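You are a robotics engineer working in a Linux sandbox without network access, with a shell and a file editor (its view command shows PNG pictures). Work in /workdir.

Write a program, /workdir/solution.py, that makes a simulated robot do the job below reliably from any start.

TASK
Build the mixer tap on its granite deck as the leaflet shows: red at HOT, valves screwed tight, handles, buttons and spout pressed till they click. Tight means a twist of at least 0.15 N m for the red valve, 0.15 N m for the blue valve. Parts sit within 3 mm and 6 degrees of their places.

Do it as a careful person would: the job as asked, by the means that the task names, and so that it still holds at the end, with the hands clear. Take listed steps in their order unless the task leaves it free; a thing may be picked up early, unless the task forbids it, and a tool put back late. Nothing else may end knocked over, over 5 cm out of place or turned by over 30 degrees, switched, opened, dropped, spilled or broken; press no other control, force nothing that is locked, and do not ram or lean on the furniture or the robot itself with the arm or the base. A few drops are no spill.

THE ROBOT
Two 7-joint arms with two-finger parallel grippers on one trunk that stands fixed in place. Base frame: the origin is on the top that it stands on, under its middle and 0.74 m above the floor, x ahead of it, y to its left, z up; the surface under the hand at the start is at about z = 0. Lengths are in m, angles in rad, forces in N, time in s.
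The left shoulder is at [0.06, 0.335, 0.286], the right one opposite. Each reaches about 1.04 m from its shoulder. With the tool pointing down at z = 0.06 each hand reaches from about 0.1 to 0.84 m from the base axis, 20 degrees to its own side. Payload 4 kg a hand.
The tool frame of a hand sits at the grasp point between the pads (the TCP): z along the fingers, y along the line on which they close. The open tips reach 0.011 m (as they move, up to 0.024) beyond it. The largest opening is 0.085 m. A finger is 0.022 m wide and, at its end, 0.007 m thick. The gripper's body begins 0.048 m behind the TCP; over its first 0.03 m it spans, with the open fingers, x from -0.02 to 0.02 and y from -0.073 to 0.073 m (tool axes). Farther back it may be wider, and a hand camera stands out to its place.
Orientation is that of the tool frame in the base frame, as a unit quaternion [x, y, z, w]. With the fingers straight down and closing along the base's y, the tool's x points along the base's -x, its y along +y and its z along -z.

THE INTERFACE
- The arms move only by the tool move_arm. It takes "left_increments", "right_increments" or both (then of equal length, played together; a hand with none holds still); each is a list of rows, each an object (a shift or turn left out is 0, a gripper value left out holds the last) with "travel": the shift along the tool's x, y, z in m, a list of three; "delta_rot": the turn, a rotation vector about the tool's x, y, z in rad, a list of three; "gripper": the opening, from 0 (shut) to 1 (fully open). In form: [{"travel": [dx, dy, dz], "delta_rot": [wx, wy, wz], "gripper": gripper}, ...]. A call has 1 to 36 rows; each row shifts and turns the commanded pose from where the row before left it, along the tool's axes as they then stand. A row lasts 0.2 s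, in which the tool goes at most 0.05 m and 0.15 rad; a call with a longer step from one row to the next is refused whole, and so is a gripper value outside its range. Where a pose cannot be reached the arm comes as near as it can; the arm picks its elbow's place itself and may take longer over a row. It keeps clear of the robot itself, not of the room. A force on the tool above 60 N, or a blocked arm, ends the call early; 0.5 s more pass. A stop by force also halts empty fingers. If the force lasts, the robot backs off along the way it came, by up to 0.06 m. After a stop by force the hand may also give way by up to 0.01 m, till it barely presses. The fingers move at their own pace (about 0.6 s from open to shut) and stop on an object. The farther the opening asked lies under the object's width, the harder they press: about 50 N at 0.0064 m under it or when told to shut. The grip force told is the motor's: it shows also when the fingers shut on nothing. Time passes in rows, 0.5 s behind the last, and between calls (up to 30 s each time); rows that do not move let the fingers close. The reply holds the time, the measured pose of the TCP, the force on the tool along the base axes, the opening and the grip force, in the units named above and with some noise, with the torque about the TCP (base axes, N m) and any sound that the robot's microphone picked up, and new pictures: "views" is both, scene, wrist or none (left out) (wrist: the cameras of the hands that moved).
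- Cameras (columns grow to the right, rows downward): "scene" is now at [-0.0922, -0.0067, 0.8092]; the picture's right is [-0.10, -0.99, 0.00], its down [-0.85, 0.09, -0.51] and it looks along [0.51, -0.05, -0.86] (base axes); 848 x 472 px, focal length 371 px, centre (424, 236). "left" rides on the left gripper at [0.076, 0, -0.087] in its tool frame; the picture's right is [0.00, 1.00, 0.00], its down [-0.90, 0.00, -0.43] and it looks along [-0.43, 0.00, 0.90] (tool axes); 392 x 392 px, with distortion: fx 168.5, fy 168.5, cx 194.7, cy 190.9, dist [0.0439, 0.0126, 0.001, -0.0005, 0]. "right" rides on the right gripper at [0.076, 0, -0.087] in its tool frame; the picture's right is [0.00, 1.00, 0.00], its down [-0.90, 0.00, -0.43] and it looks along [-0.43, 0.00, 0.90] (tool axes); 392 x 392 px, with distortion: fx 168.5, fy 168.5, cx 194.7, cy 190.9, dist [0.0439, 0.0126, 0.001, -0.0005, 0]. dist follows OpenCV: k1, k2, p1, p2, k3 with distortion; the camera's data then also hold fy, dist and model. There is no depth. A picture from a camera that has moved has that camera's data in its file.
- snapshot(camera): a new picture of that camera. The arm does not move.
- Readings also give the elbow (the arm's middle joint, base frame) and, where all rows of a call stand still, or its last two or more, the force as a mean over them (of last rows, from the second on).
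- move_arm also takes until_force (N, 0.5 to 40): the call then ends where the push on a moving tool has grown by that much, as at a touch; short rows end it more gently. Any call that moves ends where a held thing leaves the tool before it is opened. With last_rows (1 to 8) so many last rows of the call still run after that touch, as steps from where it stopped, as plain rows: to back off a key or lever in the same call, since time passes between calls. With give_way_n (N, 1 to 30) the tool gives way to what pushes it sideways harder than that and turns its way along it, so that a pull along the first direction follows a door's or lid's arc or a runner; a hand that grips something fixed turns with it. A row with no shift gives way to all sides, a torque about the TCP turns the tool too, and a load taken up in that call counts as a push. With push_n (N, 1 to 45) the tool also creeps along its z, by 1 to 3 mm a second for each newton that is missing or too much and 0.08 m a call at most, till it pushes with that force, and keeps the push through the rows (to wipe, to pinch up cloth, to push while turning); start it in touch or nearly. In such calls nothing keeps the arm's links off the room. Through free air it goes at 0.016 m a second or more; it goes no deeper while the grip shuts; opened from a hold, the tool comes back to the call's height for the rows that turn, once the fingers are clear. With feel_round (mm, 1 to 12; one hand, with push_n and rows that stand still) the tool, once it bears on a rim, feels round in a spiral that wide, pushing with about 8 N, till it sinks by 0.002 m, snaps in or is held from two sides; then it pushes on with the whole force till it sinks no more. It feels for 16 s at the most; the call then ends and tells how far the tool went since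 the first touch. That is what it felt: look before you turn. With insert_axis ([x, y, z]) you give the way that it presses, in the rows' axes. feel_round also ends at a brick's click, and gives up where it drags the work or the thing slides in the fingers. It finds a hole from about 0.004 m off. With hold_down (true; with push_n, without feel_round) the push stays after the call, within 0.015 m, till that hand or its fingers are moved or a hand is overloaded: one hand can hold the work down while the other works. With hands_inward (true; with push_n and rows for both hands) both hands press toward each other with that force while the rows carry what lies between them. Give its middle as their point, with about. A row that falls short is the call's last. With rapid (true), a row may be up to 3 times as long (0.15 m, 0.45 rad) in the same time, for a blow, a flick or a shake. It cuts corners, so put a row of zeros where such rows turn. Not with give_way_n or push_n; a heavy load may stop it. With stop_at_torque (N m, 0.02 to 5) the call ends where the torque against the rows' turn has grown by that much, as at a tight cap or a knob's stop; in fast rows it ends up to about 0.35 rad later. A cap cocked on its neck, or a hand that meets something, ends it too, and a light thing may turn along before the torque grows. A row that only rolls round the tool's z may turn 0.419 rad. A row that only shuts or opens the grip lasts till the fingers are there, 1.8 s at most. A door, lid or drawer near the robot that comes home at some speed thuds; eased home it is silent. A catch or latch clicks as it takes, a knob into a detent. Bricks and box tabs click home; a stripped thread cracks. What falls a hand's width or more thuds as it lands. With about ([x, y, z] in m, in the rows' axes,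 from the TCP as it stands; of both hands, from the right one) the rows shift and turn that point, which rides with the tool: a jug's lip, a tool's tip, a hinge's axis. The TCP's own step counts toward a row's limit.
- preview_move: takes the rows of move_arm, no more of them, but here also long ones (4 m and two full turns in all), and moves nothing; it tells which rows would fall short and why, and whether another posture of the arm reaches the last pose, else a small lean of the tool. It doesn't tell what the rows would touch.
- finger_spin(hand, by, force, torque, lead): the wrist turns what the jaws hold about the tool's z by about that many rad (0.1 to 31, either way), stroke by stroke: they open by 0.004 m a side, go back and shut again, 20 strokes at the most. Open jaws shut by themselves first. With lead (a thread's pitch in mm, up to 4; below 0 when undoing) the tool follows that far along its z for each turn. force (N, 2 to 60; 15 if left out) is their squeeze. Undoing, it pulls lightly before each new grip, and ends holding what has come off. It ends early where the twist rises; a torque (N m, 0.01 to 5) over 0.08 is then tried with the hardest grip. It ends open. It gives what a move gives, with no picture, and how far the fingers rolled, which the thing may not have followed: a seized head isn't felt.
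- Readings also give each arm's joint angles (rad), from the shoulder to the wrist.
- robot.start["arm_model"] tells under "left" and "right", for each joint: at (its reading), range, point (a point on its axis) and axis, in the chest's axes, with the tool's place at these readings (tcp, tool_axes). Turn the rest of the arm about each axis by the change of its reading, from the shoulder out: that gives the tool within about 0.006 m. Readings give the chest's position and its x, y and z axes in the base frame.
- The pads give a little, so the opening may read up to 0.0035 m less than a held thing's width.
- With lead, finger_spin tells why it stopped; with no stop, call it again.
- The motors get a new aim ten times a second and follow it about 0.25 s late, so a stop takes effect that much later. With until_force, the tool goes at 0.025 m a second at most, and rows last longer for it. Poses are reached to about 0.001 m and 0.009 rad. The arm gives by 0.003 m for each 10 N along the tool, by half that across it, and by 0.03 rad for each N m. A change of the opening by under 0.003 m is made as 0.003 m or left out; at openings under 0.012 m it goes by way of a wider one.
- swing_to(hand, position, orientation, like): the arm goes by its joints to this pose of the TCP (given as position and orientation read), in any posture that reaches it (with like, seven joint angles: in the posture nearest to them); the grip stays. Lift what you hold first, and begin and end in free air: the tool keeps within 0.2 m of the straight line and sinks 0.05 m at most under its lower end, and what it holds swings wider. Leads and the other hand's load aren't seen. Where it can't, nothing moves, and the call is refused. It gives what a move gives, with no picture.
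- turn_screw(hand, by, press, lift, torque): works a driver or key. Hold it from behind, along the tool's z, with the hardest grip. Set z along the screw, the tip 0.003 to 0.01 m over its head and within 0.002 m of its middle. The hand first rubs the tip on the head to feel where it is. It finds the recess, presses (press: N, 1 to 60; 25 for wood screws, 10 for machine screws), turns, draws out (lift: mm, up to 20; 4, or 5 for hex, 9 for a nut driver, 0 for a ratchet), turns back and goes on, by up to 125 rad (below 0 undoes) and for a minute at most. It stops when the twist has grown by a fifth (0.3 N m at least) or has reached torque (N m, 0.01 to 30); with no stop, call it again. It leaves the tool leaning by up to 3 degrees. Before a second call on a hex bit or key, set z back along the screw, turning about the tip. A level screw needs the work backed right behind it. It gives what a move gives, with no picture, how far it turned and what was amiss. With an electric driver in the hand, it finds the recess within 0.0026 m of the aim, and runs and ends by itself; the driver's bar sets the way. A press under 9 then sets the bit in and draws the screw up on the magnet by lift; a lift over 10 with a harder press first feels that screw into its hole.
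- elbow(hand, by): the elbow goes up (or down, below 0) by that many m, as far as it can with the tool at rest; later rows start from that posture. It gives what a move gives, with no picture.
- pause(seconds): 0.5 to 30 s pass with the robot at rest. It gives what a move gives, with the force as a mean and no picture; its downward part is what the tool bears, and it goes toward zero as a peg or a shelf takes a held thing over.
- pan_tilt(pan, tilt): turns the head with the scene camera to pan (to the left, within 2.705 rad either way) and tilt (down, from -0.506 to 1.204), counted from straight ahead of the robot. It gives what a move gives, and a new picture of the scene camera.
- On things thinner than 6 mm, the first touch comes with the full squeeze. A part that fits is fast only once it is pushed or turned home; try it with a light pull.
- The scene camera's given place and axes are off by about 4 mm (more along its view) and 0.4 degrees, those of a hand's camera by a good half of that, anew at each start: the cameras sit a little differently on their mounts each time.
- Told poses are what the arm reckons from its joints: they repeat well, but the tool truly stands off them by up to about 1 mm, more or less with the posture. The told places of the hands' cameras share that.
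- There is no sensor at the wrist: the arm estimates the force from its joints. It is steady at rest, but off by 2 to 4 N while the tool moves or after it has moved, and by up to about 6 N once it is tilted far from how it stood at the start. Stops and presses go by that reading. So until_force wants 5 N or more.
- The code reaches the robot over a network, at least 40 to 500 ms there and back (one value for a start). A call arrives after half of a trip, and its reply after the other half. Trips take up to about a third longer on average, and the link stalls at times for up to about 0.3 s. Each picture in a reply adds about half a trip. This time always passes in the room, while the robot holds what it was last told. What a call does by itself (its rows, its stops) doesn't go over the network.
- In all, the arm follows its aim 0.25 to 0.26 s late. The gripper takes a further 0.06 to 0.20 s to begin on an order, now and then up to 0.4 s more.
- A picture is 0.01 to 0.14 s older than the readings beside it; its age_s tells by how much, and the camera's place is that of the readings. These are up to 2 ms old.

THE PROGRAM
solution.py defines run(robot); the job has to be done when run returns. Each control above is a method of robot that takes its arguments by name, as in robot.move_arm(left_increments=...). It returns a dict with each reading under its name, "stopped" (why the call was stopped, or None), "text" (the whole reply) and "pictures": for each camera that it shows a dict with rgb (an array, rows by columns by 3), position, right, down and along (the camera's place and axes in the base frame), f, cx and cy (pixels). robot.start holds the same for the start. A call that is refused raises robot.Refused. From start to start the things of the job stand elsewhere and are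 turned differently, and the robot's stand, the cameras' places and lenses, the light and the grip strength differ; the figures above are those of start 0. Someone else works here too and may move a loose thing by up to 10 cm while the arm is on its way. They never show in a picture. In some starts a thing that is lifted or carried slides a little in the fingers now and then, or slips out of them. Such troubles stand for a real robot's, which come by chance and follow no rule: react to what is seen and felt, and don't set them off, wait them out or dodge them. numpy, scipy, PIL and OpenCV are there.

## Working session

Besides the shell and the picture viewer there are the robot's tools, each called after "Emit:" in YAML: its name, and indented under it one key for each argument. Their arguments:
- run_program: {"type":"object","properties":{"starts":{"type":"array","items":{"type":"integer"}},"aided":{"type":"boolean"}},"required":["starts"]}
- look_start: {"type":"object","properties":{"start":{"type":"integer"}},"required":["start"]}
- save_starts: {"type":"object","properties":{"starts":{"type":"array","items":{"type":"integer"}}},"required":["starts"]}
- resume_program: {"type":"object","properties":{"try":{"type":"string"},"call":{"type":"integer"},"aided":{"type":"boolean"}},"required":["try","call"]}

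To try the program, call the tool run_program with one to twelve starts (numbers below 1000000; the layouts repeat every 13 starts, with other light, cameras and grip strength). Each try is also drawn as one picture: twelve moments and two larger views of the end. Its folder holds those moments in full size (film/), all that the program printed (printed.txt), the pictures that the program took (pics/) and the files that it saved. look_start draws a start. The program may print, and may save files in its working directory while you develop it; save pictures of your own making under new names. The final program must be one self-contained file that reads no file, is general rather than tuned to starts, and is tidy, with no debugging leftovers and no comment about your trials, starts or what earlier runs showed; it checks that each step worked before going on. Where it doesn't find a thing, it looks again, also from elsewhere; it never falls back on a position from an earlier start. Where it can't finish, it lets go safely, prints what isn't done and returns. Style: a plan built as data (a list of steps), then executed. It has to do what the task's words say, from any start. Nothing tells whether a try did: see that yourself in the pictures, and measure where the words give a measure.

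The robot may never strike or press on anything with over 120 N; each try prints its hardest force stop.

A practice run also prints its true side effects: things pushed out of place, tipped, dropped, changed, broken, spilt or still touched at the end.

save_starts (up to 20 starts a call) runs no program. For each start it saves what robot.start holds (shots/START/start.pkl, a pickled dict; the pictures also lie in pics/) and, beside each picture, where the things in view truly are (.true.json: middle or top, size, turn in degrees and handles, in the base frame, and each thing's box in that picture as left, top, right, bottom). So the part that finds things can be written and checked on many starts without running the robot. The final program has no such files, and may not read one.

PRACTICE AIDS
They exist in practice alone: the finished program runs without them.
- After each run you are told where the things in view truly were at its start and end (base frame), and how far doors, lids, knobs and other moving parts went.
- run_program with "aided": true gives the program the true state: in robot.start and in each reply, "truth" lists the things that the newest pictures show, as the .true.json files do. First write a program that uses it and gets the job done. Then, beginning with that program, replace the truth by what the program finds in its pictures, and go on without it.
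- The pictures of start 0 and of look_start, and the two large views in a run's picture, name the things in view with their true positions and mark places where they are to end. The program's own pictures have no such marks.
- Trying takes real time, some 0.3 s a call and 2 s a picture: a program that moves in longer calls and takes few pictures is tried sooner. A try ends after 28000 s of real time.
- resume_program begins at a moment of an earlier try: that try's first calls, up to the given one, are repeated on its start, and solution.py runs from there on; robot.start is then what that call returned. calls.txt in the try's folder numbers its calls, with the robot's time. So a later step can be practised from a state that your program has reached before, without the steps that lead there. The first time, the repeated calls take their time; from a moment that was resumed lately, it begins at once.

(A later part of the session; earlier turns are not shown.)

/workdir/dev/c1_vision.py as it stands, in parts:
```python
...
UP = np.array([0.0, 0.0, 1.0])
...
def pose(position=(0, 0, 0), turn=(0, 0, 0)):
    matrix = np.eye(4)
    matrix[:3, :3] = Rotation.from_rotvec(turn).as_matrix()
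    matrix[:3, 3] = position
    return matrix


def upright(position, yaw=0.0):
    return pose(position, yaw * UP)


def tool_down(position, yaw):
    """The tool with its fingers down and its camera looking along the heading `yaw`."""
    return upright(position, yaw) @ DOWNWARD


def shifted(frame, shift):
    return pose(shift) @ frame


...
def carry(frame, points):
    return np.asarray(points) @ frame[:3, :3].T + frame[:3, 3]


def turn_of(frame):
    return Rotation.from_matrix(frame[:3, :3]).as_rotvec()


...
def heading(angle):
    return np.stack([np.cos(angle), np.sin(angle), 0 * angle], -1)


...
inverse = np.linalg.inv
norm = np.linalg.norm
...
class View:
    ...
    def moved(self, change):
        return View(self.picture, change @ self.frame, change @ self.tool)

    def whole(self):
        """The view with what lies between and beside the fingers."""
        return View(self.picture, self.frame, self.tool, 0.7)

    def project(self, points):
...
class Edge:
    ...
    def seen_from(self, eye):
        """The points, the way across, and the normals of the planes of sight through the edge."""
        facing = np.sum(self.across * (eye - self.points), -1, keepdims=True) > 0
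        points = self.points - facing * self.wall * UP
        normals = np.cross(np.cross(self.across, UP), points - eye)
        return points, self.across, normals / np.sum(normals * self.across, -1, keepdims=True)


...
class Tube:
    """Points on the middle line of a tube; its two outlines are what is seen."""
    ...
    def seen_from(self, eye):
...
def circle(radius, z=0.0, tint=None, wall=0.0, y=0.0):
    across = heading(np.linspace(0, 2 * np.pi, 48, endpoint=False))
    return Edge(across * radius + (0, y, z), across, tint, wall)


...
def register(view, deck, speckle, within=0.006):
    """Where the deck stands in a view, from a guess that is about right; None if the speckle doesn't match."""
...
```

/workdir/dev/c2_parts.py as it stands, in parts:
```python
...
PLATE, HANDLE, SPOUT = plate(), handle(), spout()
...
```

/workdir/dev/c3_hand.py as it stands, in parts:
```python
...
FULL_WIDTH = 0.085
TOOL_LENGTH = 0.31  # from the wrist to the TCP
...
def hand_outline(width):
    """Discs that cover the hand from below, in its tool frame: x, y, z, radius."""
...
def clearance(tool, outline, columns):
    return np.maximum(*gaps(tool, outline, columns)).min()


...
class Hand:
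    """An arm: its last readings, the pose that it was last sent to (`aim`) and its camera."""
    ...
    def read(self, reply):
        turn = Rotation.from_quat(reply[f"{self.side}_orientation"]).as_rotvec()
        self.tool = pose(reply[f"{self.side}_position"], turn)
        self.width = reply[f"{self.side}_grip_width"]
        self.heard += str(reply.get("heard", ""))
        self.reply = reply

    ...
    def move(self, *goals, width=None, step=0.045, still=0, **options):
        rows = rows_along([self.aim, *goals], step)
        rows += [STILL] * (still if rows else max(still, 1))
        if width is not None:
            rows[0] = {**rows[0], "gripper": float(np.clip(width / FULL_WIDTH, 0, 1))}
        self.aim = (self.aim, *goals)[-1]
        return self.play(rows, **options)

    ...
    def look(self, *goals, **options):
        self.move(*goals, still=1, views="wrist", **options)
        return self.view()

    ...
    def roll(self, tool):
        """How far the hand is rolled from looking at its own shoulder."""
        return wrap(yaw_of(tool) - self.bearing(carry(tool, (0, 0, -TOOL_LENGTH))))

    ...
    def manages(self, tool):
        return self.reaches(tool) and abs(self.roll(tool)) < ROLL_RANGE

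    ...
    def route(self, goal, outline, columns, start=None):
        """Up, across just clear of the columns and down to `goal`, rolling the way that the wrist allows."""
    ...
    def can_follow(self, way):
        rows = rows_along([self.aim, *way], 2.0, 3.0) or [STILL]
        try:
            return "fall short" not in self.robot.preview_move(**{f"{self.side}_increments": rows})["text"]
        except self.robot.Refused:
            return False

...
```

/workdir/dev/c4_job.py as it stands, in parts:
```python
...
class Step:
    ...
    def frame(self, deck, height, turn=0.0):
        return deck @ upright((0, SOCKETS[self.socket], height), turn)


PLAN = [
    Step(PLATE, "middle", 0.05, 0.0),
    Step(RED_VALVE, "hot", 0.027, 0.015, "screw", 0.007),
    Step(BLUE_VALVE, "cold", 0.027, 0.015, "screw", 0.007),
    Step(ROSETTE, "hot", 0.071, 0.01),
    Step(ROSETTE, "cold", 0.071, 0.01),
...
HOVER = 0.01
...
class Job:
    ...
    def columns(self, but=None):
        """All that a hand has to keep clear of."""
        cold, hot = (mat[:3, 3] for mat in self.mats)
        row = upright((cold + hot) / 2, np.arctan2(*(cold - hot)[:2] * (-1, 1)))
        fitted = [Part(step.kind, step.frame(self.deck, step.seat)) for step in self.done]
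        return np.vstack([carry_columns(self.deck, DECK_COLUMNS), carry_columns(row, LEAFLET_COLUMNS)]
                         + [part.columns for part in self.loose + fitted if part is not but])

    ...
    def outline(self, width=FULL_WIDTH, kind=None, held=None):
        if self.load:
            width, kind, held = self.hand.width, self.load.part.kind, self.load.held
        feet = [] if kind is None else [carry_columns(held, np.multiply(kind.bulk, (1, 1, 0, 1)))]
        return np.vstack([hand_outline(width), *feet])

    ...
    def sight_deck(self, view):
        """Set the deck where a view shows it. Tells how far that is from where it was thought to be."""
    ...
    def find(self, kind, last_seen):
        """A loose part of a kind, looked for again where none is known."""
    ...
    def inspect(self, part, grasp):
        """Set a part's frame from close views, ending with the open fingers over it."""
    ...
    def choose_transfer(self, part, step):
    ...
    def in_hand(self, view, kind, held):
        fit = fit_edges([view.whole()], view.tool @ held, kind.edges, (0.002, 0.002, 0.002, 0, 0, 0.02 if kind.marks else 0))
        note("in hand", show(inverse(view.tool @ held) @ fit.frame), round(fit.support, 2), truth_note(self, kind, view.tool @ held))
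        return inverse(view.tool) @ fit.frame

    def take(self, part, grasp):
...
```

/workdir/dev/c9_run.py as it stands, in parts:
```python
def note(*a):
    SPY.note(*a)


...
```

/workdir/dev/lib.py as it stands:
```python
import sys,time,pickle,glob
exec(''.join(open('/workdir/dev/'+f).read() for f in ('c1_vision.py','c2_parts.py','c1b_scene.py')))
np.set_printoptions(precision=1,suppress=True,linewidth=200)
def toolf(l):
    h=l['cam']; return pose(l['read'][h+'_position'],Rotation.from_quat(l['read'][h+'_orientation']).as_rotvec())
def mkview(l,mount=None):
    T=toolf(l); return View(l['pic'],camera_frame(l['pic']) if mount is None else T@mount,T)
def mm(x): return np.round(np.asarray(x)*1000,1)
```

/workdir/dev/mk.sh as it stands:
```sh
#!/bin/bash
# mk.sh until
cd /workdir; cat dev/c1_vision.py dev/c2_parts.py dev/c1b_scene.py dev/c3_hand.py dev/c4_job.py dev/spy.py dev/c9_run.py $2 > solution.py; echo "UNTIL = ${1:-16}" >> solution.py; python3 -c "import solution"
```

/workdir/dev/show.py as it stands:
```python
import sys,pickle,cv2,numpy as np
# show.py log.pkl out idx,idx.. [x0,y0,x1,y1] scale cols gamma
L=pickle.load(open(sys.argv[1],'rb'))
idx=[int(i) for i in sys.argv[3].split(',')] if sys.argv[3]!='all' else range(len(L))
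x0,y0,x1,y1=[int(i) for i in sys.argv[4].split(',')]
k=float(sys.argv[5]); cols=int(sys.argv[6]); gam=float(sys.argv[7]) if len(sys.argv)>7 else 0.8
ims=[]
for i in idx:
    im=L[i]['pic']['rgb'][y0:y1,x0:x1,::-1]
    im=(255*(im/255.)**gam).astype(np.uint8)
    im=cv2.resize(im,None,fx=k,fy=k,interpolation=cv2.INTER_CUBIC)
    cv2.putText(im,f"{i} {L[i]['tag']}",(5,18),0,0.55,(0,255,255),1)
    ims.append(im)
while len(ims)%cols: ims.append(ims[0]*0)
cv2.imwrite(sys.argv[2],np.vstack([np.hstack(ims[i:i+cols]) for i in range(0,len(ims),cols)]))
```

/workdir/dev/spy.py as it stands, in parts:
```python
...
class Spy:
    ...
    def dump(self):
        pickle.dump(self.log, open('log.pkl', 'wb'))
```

View /tmp/a.png

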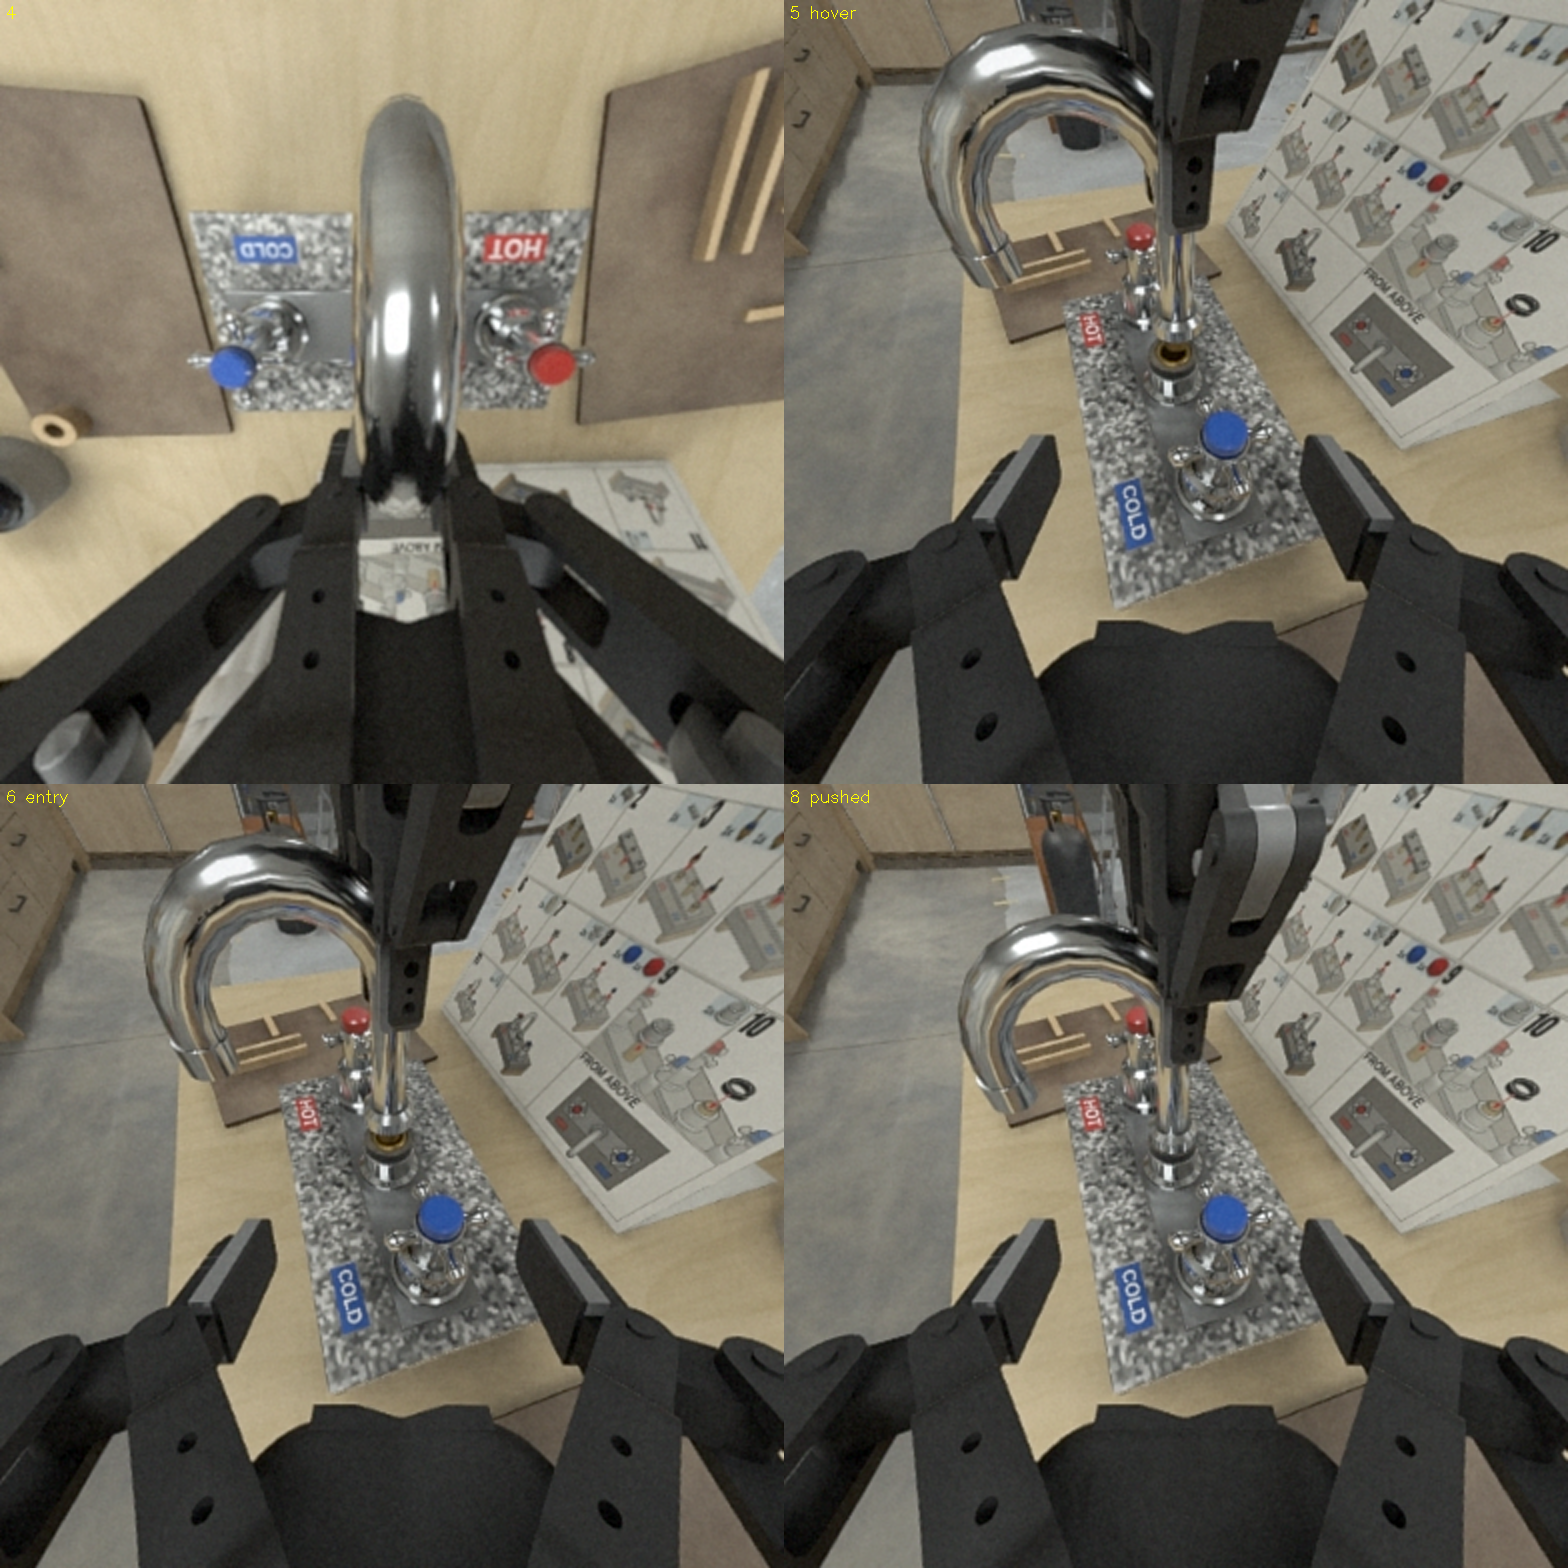

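```bash
cd /workdir; cat > dev/t_watch.py <<'EOF'
exec(open('/workdir/dev/lib.py').read())
class U(pickle.Unpickler):
    def persistent_load(s,k): return k
def state(run,n=None):
    fs=sorted(glob.glob(f'/workdir/state/*{run}*.pkl'))
    return fs
import os
print(sorted(os.listdir('/workdir/state'))[-12:])
EOF
python3 dev/t_watch.py; ls runs/017_start1 runs/016_start1; grep -n "WATCH" runs/016_start1/trace.txt | cut -c1-200
```

```text
['015_start1_252.npy', '015_start1_252.pkl', '015_start1_264.npy', '015_start1_264.pkl', '015_start1_286.npy', '015_start1_286.pkl', '015_start1_34.npy', '015_start1_34.pkl', '015_start1_72.npy', '015_start1_72.pkl', '015_start2_33.npy', '015_start2_33.pkl']
runs/016_start1:
calls.txt
film
film.png
log.pkl
pics
printed.txt
solution.py
trace.txt

runs/017_start1:
calls.txt
film
film.png
log.pkl
pics
printed.txt
solution.py
trace.txt
19:WATCH hover vs held [-4.1  0.1 -1.4] r[ 0.4 69.7 -1.8] 0.37 in deck [-3.6  0.4 58.3] r[-1.2 68.7 -1.3] stub [ 0.9 -0.   0.1] r[-0.  0.  0.] 0.28
24:WATCH entry vs held [ 0.2  0.  -0.5] r[-0.2  3.4 -3.2] 0.53 in deck [ 0.7 -0.  53.1] r[0.9 4.  2.7] stub [ 1.5 -0.   0. ] r[0. 0. 0.] 0.24
30:WATCH stop vs held [ 1.4 -0.  -0.6] r[ 0.2 -9.8 -1.1] 0.41 in deck [ 2.5  0.5 32.6] r[ 1.7 -9.2 -4.1] stub [ 1.3 -0.   0.1] r[ 0. -0.  0.] 0.26
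36:WATCH pushed vs held [ 0.   0.1 -0.3] r[-0.4  2.6 -2.4] 0.5 in deck [ 1.3  0.5 32.9] r[-1.6  2.2 -3.7] stub [ 1.7 -0.   0.2] r[-0. -0.  0.] 0.35
41:WATCH pushed vs held [-0.1  0.1 -0.7] r[-0.9  6.8 -2.9] 0.48 in deck [ 2.2  0.4 32. ] r[ 3.6  4.1 -5.8] stub [ 2. -0.  0.] r[ 0. -0.  0.] 0.28
```

```bash
cd /workdir; cat > dev/t_watch.py <<'EOF'
exec(open('/workdir/dev/lib.py').read())
class U(pickle.Unpickler):
    def persistent_load(s,k): return k
n,d=U(open('/workdir/state/015_start1_286.pkl','rb')).load()
L=pickle.load(open('/workdir/runs/017_start1/log.pkl','rb'))
deck,speckle=d['deck'],d['speckle']
mounts={h['side']:h['mount'] for h in d['hands']}
print([ (h['side'],h['calibrated']) for h in d['hands']])
def tool(l,h): return pose(l['read'][h+'_position'],Rotation.from_quat(l['read'][h+'_orientation']).as_rotvec())
def draw(v,f,edges,k,box):
    x0,y0,x1,y1=box
    im=cv2.resize(v.picture['rgb'][y0:y1,x0:x1,::-1],None,fx=k,fy=k,interpolation=cv2.INTER_CUBIC)
    for e in edges:
        p,_,_=e.seen_from(carry(inverse(f),v.eye))
        for q in v.project(carry(f,p)):
            cv2.circle(im,(int((q[0]-x0+.5)*k),int((q[1]-y0+.5)*k)),1,(0,0,255),-1)
    return im
if __name__=='__main__':
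    seated=deck@upright((0,0,0.0328))
    held=inverse(tool(L[8],'right'))@seated
    ims=[]
    for i in (5,6,7,8):
        v=mkview(L[i],mounts['left']); seen=register(v,deck,speckle); v=v.moved(deck@inverse(seen)).whole()
        f=tool(L[i],'right')@held
        print(i,mm((inverse(deck)@f)[:3,3]),mm(turn_of(inverse(deck)@f)))
        ims.append(draw(v,f,[SPOUT.marks,Tube(np.outer(np.linspace(0.002,0.016,8),UP),0.0085)],5,(60,5,230,205)))
    cv2.imwrite('/tmp/a.png',np.vstack([np.hstack(ims[:2]),np.hstack(ims[2:])]))
EOF
python3 dev/t_watch.py
```

```text
[('left', False), ('right', True)]
5 [-5.1 -1.  60.3] [-5.7 39.  -8.3]
6 [-1.5 -0.3 53.1] [-3.3  7.8 -0.1]
7 [-1.5 -0.7 34.5] [-3.3  7.8 -0.1]
8 [ 0.   0.  32.8] [ 0. -0. -0.]
```

View /tmp/a.png

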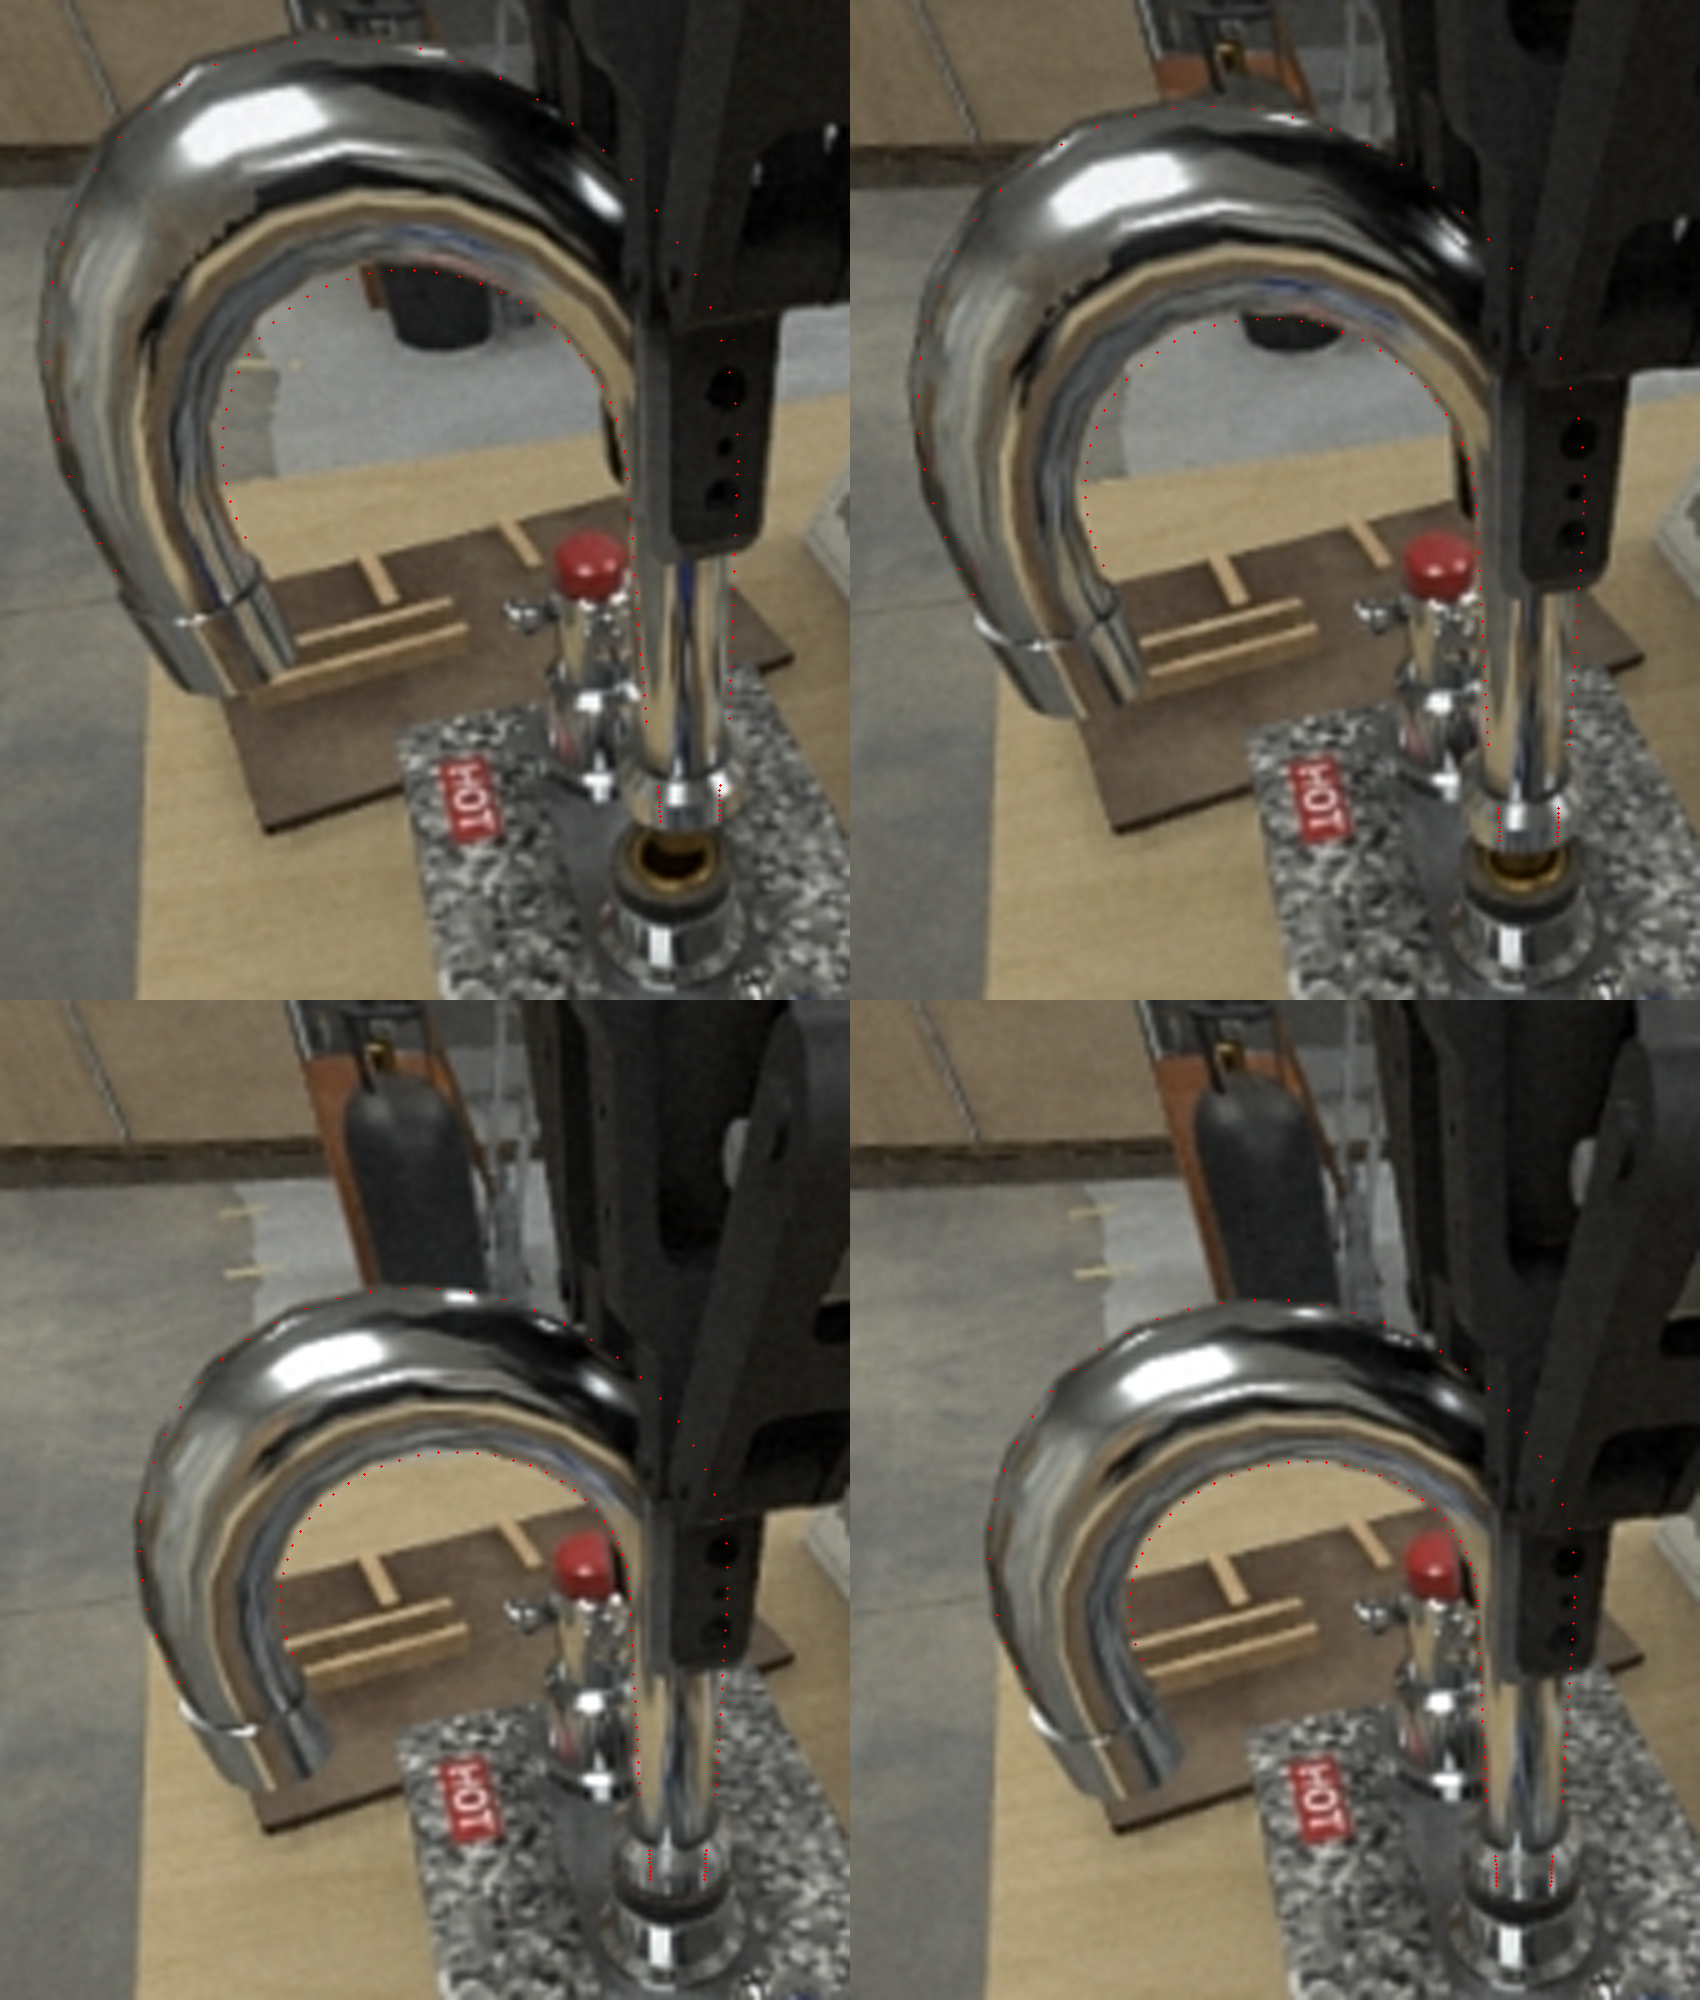

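```bash
cd /workdir; ls shots | tr '\n' ' '; python3 - <<'EOF'
import json,glob,pickle
exec(open('/workdir/dev/lib.py').read()); exec(open('dev/c3_hand.py').read())
class R: pass
for s in range(13):
    try:
        f=glob.glob(f'shots/{s}/pics/*scene*.true.json')[0]
    except IndexError: print(s,'none'); continue
    T=json.load(open(f)); T=T if isinstance(T,list) else T.get('things',T)
    if s==0: print([t['name'] for t in T])
    sp=[t for t in T if t['name'].endswith('spout')]; dk=[t for t in T if 'deck' in t['name']]
    r=R(); r.start=pickle.load(open(f'shots/{s}/start.pkl','rb'))
    out=[]
    if not sp or not dk: print(s,'missing'); continue
    sp,dk=sp[0],dk[0]
    for side in('left','right'):
        h=Hand(r,side)
        yaw=np.radians(sp['yaw']-90); foot=np.array(sp['centre'])-0.04*heading(yaw)
        a=tool_down((*foot[:2],0.135),yaw); b=tool_down((*dk['centre'][:2],0.25),np.radians(dk['yaw']-90))
        out.append(f"{side[0]} roll {h.roll(a):.2f} {h.roll(b):.2f} d {norm(carry(a,(0,0,-TOOL_LENGTH))-h.shoulder):.2f} {norm(carry(b,(0,0,-TOOL_LENGTH))-h.shoulder):.2f}")
    print(s,np.round(sp['centre'],2).tolist(),sp['yaw'],sp.get('tilt'),np.round(dk['centre'],2).tolist(),dk['yaw'],out)
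EOF
```

```text
0 1 10 11 12 2 3 5 6 7 8 9 ['granite tap deck', 'cover plate', 'flat rosette', 'bell shroud', 'spline sleeve', 'flat rosette', 'bell shroud', 'spline sleeve', 'tall spout collar', 'spout bush', 'red valve', 'cross handle', 'red button', 'blue valve', 'cross handle', 'blue button']
0 missing
1 missing
2 missing
3 missing
4 none
5 missing
6 missing
7 missing
8 missing
9 missing
10 missing
11 missing
12 missing
```

```bash
cd /workdir; ls shots/1 shots/1/pics; python3 - <<'EOF'
import json,glob
for s in range(13):
    names={}
    for f in glob.glob(f'shots/{s}/pics/*.true.json'):
        T=json.load(open(f)); T=T if isinstance(T,list) else T.get('things',T)
        for t in T: names[t['name']]=t
    print(s,[(n,[round(x,2) for x in t['centre']],t.get('yaw'),t.get('tilt')) for n,t in names.items() if 'deck' in n or ('spout' in n and 'collar' not in n and 'bush' not in n)])
EOF
```

```text
shots/1:
pics
start.pkl

shots/1/pics:
000_left.json
000_left.png
000_left.true.json
000_right.json
000_right.png
000_right.true.json
000_scene.json
000_scene.png
000_scene.true.json
0 [('granite tap deck', [0.44, -0.14, 0.06], 124.0, 0)]
1 [('granite tap deck', [0.44, -0.17, 0.06], 134.0, 0)]
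2 [('granite tap deck', [0.46, 0.01, 0.06], 69.0, 0)]
3 [('granite tap deck', [0.45, -0.14, 0.06], 125.0, 0)]
4 []
5 [('granite tap deck', [0.47, 0.1, 0.06], 97.0, 0)]
6 [('granite tap deck', [0.38, -0.07, 0.06], 128.0, 0)]
7 [('granite tap deck', [0.5, 0.09, 0.06], 103.0, 0)]
8 [('granite tap deck', [0.49, -0.03, 0.06], 85.0, 0)]
9 [('granite tap deck', [0.45, -0.14, 0.06], 128.0, 0)]
10 [('granite tap deck', [0.47, 0.04, 0.06], 93.0, 0)]
11 [('granite tap deck', [0.48, -0.13, 0.06], 128.0, 0)]
12 [('granite tap deck', [0.43, -0.12, 0.06], 126.0, 0)]
```

```bash
cd /workdir; python3 - <<'EOF'
import cv2,numpy as np,pickle
a=[cv2.imread(f'shots/{s}/pics/000_scene.png') for s in (1,2)]
cv2.imwrite('/tmp/a.png',np.vstack(a))
L=pickle.load(open('runs/017_start1/log.pkl','rb'))
print([(t['name'],t['centre'],t.get('yaw'),t.get('tilt')) for t in L[1]['read'].get('truth',[])])
EOF
grep -h "^found" runs/015_start*/trace.txt | cut -c1-900
```

```text
[]
found [('cover plate', [712.0, -400.0], 1.18), ('sleeve', [326.0, 112.0], 0.97), ('sleeve', [284.0, 72.0], 0.97), ('blue button', [280.0, 157.0], 0.97), ('red button', [238.0, 118.0], 0.89), ('red valve', [683.0, -330.0], 0.87), ('rosette', [673.0, -232.0], 0.86), ('rosette', [628.0, -294.0], 0.86), ('blue valve', [724.0, -273.0], 0.85), ('collar', [589.0, -365.0], 0.81), ('cross handle', [206.0, -85.0], 0.79), ('shroud', [323.0, 15.0], 0.78), ('cross handle', [264.0, -30.0], 0.74), ('spout', [110.0, -11.0], 0.73), ('shroud', [374.0, 64.0], 0.72), ('bush', [576.0, -443.0], 0.7)] missing []
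found [('cross handle', [205.0, -86.0, 9.0], 0.64)]
found [('cover plate', [445.0, -395.0], 1.21), ('blue button', [560.0, 350.0], 0.97), ('sleeve', [505.0, 286.0], 0.96), ('sleeve', [564.0, 286.0], 0.96), ('blue valve', [562.0, -346.0], 0.92), ('spout', [324.0, 346.0], 0.92), ('red button', [504.0, 351.0], 0.9), ('red valve', [492.0, -337.0], 0.88), ('cross handle', [341.0, 226.0], 0.86), ('collar', [416.0, -272.0], 0.83), ('rosette', [573.0, -280.0], 0.82), ('rosette', [498.0, -271.0], 0.81), ('cross handle', [420.0, 226.0], 0.75), ('shroud', [565.0, 218.0], 0.74), ('shroud', [495.0, 218.0], 0.73), ('bush', [342.0, -298.0], 0.71)] missing []
```

View /tmp/a.png

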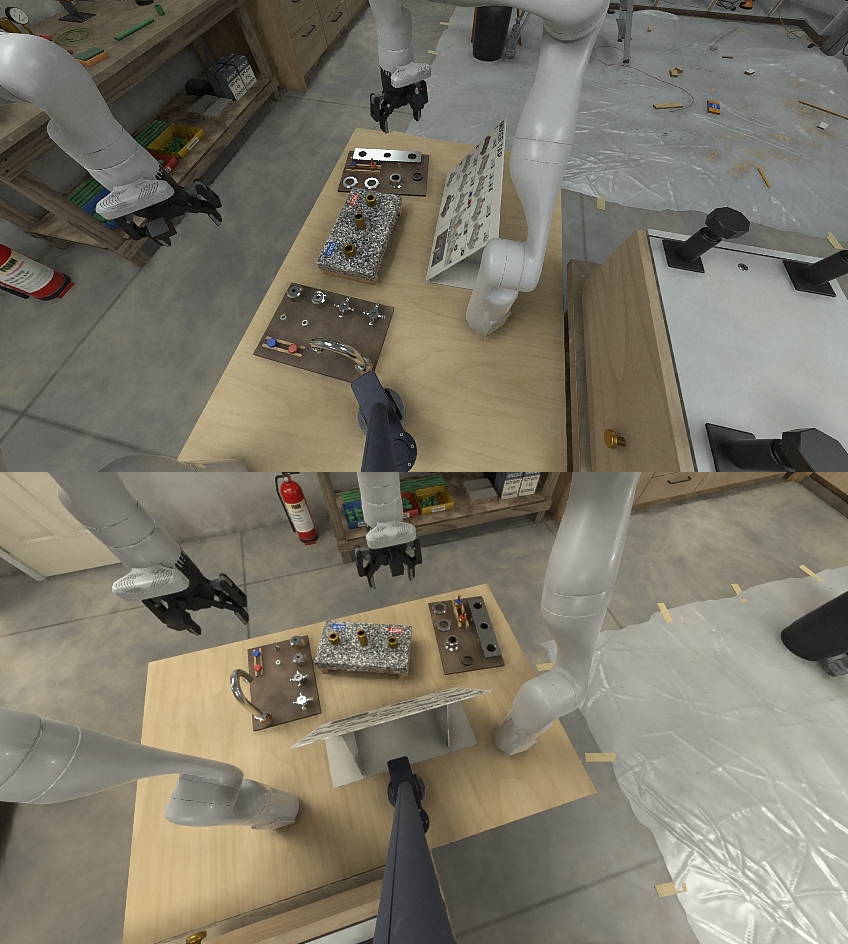

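```bash
cd /workdir; cat > dev/x1.py <<'EOF'


def experiment(job):
    step = PLAN[15]
    part = job.find(SPOUT, None)
    hand, grasp, turn = job.choose_transfer(part, step)
    job.inspect(part, grasp)
    job.take(part, grasp)
    load = job.load
    at = lambda h: step.frame(job.deck, h, turn) @ inverse(load.held)
    view = hand.look(*hand.route(at(step.entry + HOVER), job.outline(), job.columns()))
    job.sight_deck(view)
    job.in_hand(view, SPOUT, load.held)
    pickle.dump((job.deck, load.held), open('held.pkl', 'wb'))
    left = job.hands[0]
    for az, dist, z, lean in ((0.3, 0.125, 0.135, 1.05), (0.45, 0.125, 0.11, 1.3), (0.6, 0.12, 0.085, 1.4)):
        yaw = left.sign * (np.pi / 2 - az)
        watch = job.deck @ tool_down(dist * heading(yaw) + z * UP, yaw) @ pose(turn=(0, lean, 0))
        way = [shifted(watch @ pose((0, 0, -0.03)), 0.08 * UP), watch]
        note('az', az, left.manages(watch), left.can_follow(way), mm(clearance(watch, hand_outline(FULL_WIDTH), job.columns())))
        if not left.can_follow(way) or clearance(watch, hand_outline(FULL_WIDTH), job.columns()) < 0.005:
            continue
        left.move(*way)
        for h, p in ((0.16, 0), (0.06, 0), (0.06, -0.05), (0.054, -0.03)):
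            hand.move(step.frame(job.deck, h + 0.11, turn) @ pose(turn=(0, p, 0)) @ pose((0, 0, -0.11)) @ inverse(load.held), step=0.02)
            SPY.tag = f'{az} {h} {p}'
            left.look()
        left.move(way[0])
    hand.robot.pause(seconds=20)
    left.look(watch)
EOF
dev/mk.sh 16 dev/x1.py
```

```text
(no output)
```

Emit:
resume_program:
  try: "015_start1"
  call: 315
  aided: true

```text
start 1: the program ran to its end; ended at 794 s after 39 calls; force stops 0; side effects: mixer spout is still touched; picture: runs/018_start1/film.png
truly, at the start (base frame, m): granite tap deck middle [0.441, -0.174, 0.062], turned 134.0 degrees; cover plate middle [0.712, -0.401, 0.022], turned -126.0 degrees; flat rosette middle [0.673, -0.233, 0.014], turned 144.0 degrees; bell shroud middle [0.374, 0.062, 0.024], turned 133.0 degrees; spline sleeve middle [0.327, 0.112, 0.017], turned 133.0 degrees; flat rosette middle [0.628, -0.294, 0.014], turned 144.0 degrees; bell shroud middle [0.323, 0.014, 0.024], turned 133.0 degrees; spline sleeve middle [0.283, 0.071, 0.017], turned 133.0 degrees; tall spout collar middle [0.589, -0.366, 0.024], turned 144.0 degrees; spout bush middle [0.575, -0.443, 0.014], turned 144.0 degrees; red valve middle [0.683, -0.33, 0.04], turned 144.0 degrees; cross handle middle [0.263, -0.031, 0.026], turned 133.0 degrees; red button middle [0.239, 0.118, 0.018], turned 133.0 degrees; blue valve middle [0.725, -0.274, 0.04], turned 144.0 degrees; cross handle middle [0.205, -0.087, 0.026], turned 133.0 degrees; blue button middle [0.28, 0.157, 0.018], turned 133.0 degrees
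truly, at the end (base frame, m): granite tap deck middle [0.441, -0.174, 0.062], turned 134.0 degrees; cover plate middle [0.442, -0.174, 0.078], turned 134.0 degrees; flat rosette middle [0.504, -0.238, 0.088], turned 75.0 degrees; bell shroud middle [0.504, -0.238, 0.108], turned 45.0 degrees; flat rosette middle [0.378, -0.11, 0.088], turned 134.0 degrees; bell shroud middle [0.378, -0.108, 0.108], turned 46.0 degrees; tall spout collar middle [0.441, -0.173, 0.098], turned 104.0 degrees; spout bush middle [0.441, -0.174, 0.118], turned 104.0 degrees; cross handle middle [0.504, -0.238, 0.14], turned 45.0 degrees; red button middle [0.504, -0.238, 0.159], turned 15.0 degrees; cross handle middle [0.378, -0.109, 0.14], turned 44.0 degrees; blue button middle [0.378, -0.109, 0.159], turned 45.0 degrees; swan neck spout middle [0.472, -0.144, 0.207], turned 134.0 degrees; handle board middle [0.243, 0.033, 0.016], turned 134.0 degrees; mixer tap leaflet middle [0.318, -0.466, 0.133], turned 136.0 degrees; valve board middle [0.66, -0.362, 0.012], turned 144.0 degrees
resumed /workdir/state/015_start1_264.npy 0.0003316624790355453
```

```bash
cd /workdir; grep -E "^(az|preview|A |B |in hand)|>>" runs/018_start1/trace.txt | cut -c1-200; python3 - <<'EOF'
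import pickle
L=pickle.load(open('/workdir/runs/018_start1/log.pkl','rb'))
print([(i,l['tag'],l['cam']) for i,l in enumerate(L)])
for i,l in enumerate(L):
    print(i,[(t['centre'],t['yaw'],t['tilt']) for t in l['read'].get('truth') or [] if 'swan' in t['name']],end=' ')
EOF
python3 dev/show.py runs/018_start1/log.pkl /tmp/a.png 5,6,9,10,13,14 0,0,392,330 1.6 2
```

```text
A [0.8 0.3 0.3] r[  8.5 -17.   16.2] 0.66
B [ 0.1  0.7 -0.3] r[-0.6  0.1  0.2] 0.39 AB [ 0.1  0.2 -0.3] r[ 1.6 -1.2  6.1] 0.49
in hand [ 0.2  0.5 -0.3] r[ 0.  -0.  -3.5] 0.52 TRUE [ 2.8 -0.4  0.4] yaw 0 tilt 3
in hand [-1.8  0.3 -2.1] r[ 0.  -0.  -5.7] 0.47 TRUE [ 2.3 -0.5  0. ] yaw 0 tilt 0
az 0.3 True True 30.3
az 0.45 True True 16.7
az 0.6 True True 3.1
[(0, '', 'right'), (1, '', 'right'), (2, '', 'right'), (3, '', 'right'), (4, '', 'right'), (5, '0.3 0.16 0', 'left'), (6, '0.3 0.06 0', 'left'), (7, '0.3 0.06 -0.05', 'left'), (8, '0.3 0.054 -0.03', 'left'), (9, '0.45 0.16 0', 'left'), (10, '0.45 0.06 0', 'left'), (11, '0.45 0.06 -0.05', 'left'), (12, '0.45 0.054 -0.03', 'left'), (13, '0.45 0.054 -0.03', 'left')]
0 [([0.145, 0.022, 0.091], 134.0, 3)] 1 [([0.145, 0.022, 0.091], 134.0, 3)] 2 [([0.145, 0.022, 0.091], 134.0, 3)] 3 [([0.145, 0.022, 0.091], 134.0, 3)] 4 [([0.471, -0.145, 0.211], 134.0, 0)] 5 [([0.471, -0.145, 0.312], 134.0, 0)] 6 [([0.471, -0.144, 0.211], 134.0, 0)] 7 [([0.472, -0.143, 0.213], 134.0, 3)] 8 [([0.472, -0.143, 0.207], 134.0, 2)] 9 [([0.472, -0.144, 0.311], 134.0, 0)] 10 [([0.471, -0.144, 0.212], 134.0, 0)] 11 [([0.472, -0.143, 0.214], 134.0, 3)] 12 [([0.472, -0.144, 0.207], 134.0, 2)] 13 [([0.472, -0.144, 0.207], 134.0, 2)] Traceback (most recent call last):
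  File "/workdir/dev/show.py", line 9, in <module>
    im=L[i]['pic']['rgb'][y0:y1,x0:x1,::-1]
       ~^^^
IndexError: list index out of range
```

View /tmp/a.png

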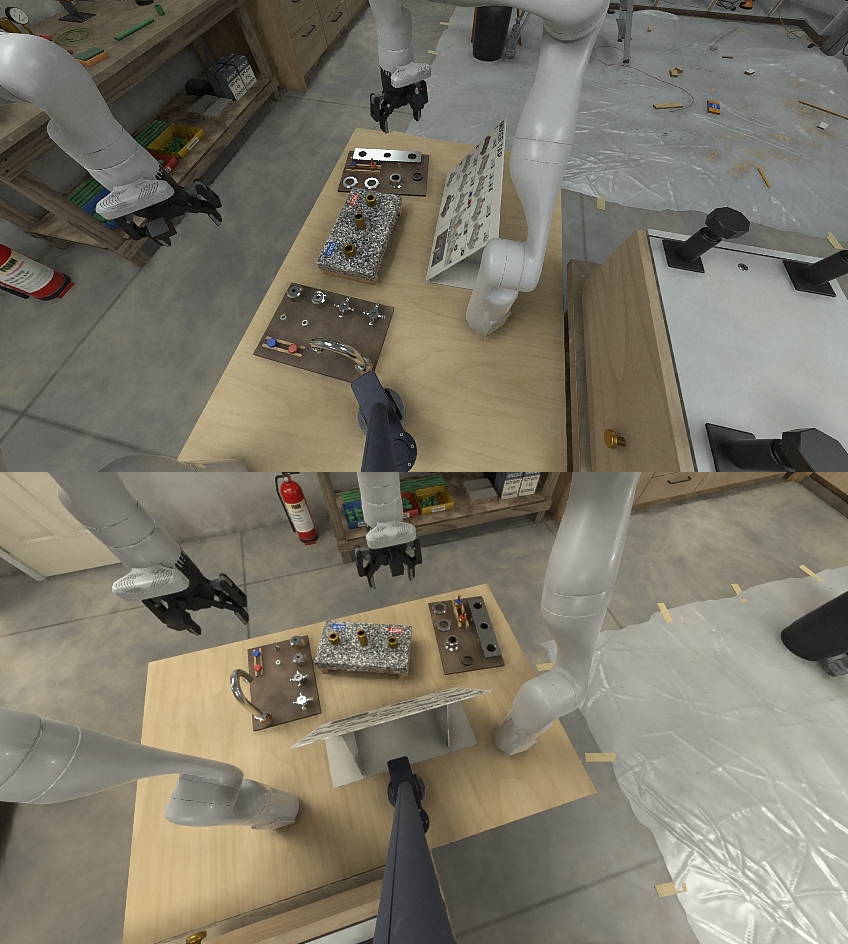

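```bash
cd /workdir; python3 - <<'EOF'
import pickle,cv2,numpy as np
L=pickle.load(open('/workdir/runs/018_start1/log.pkl','rb'))
rows=[]
for b,f in ((5,6),(9,10)):
    B,F=(L[i]['pic']['rgb'][20:260,40:260,::-1].astype(np.float32) for i in (b,f))
    D=np.abs(np.log(F+15)-np.log(B+15)).max(2)
    D=np.clip(D/0.15,0,1)[...,None].repeat(3,2)*255
    rows.append(np.hstack([cv2.resize(x,None,fx=2.6,fy=2.6,interpolation=cv2.INTER_CUBIC) for x in (B,F,D)]))
cv2.imwrite('/tmp/a.png',np.clip(np.vstack(rows),0,255).astype(np.uint8))
EOF
for r in 015_start1 016_start1 017_start1 018_start1; do grep -E "^A " runs/$r/trace.txt | tail -1; done
```

```text
A [1.5 0.5 0.3] r[ 13.1 -24.1  27.6] 0.59
A [ 1.2 -0.2  0.3] r[  6.2 -20.4  16.9] 0.62
A [ 3.3 -3.4 -0.7] r[-17.7 -36.4  15.5] 0.58
A [0.8 0.3 0.3] r[  8.5 -17.   16.2] 0.66
```

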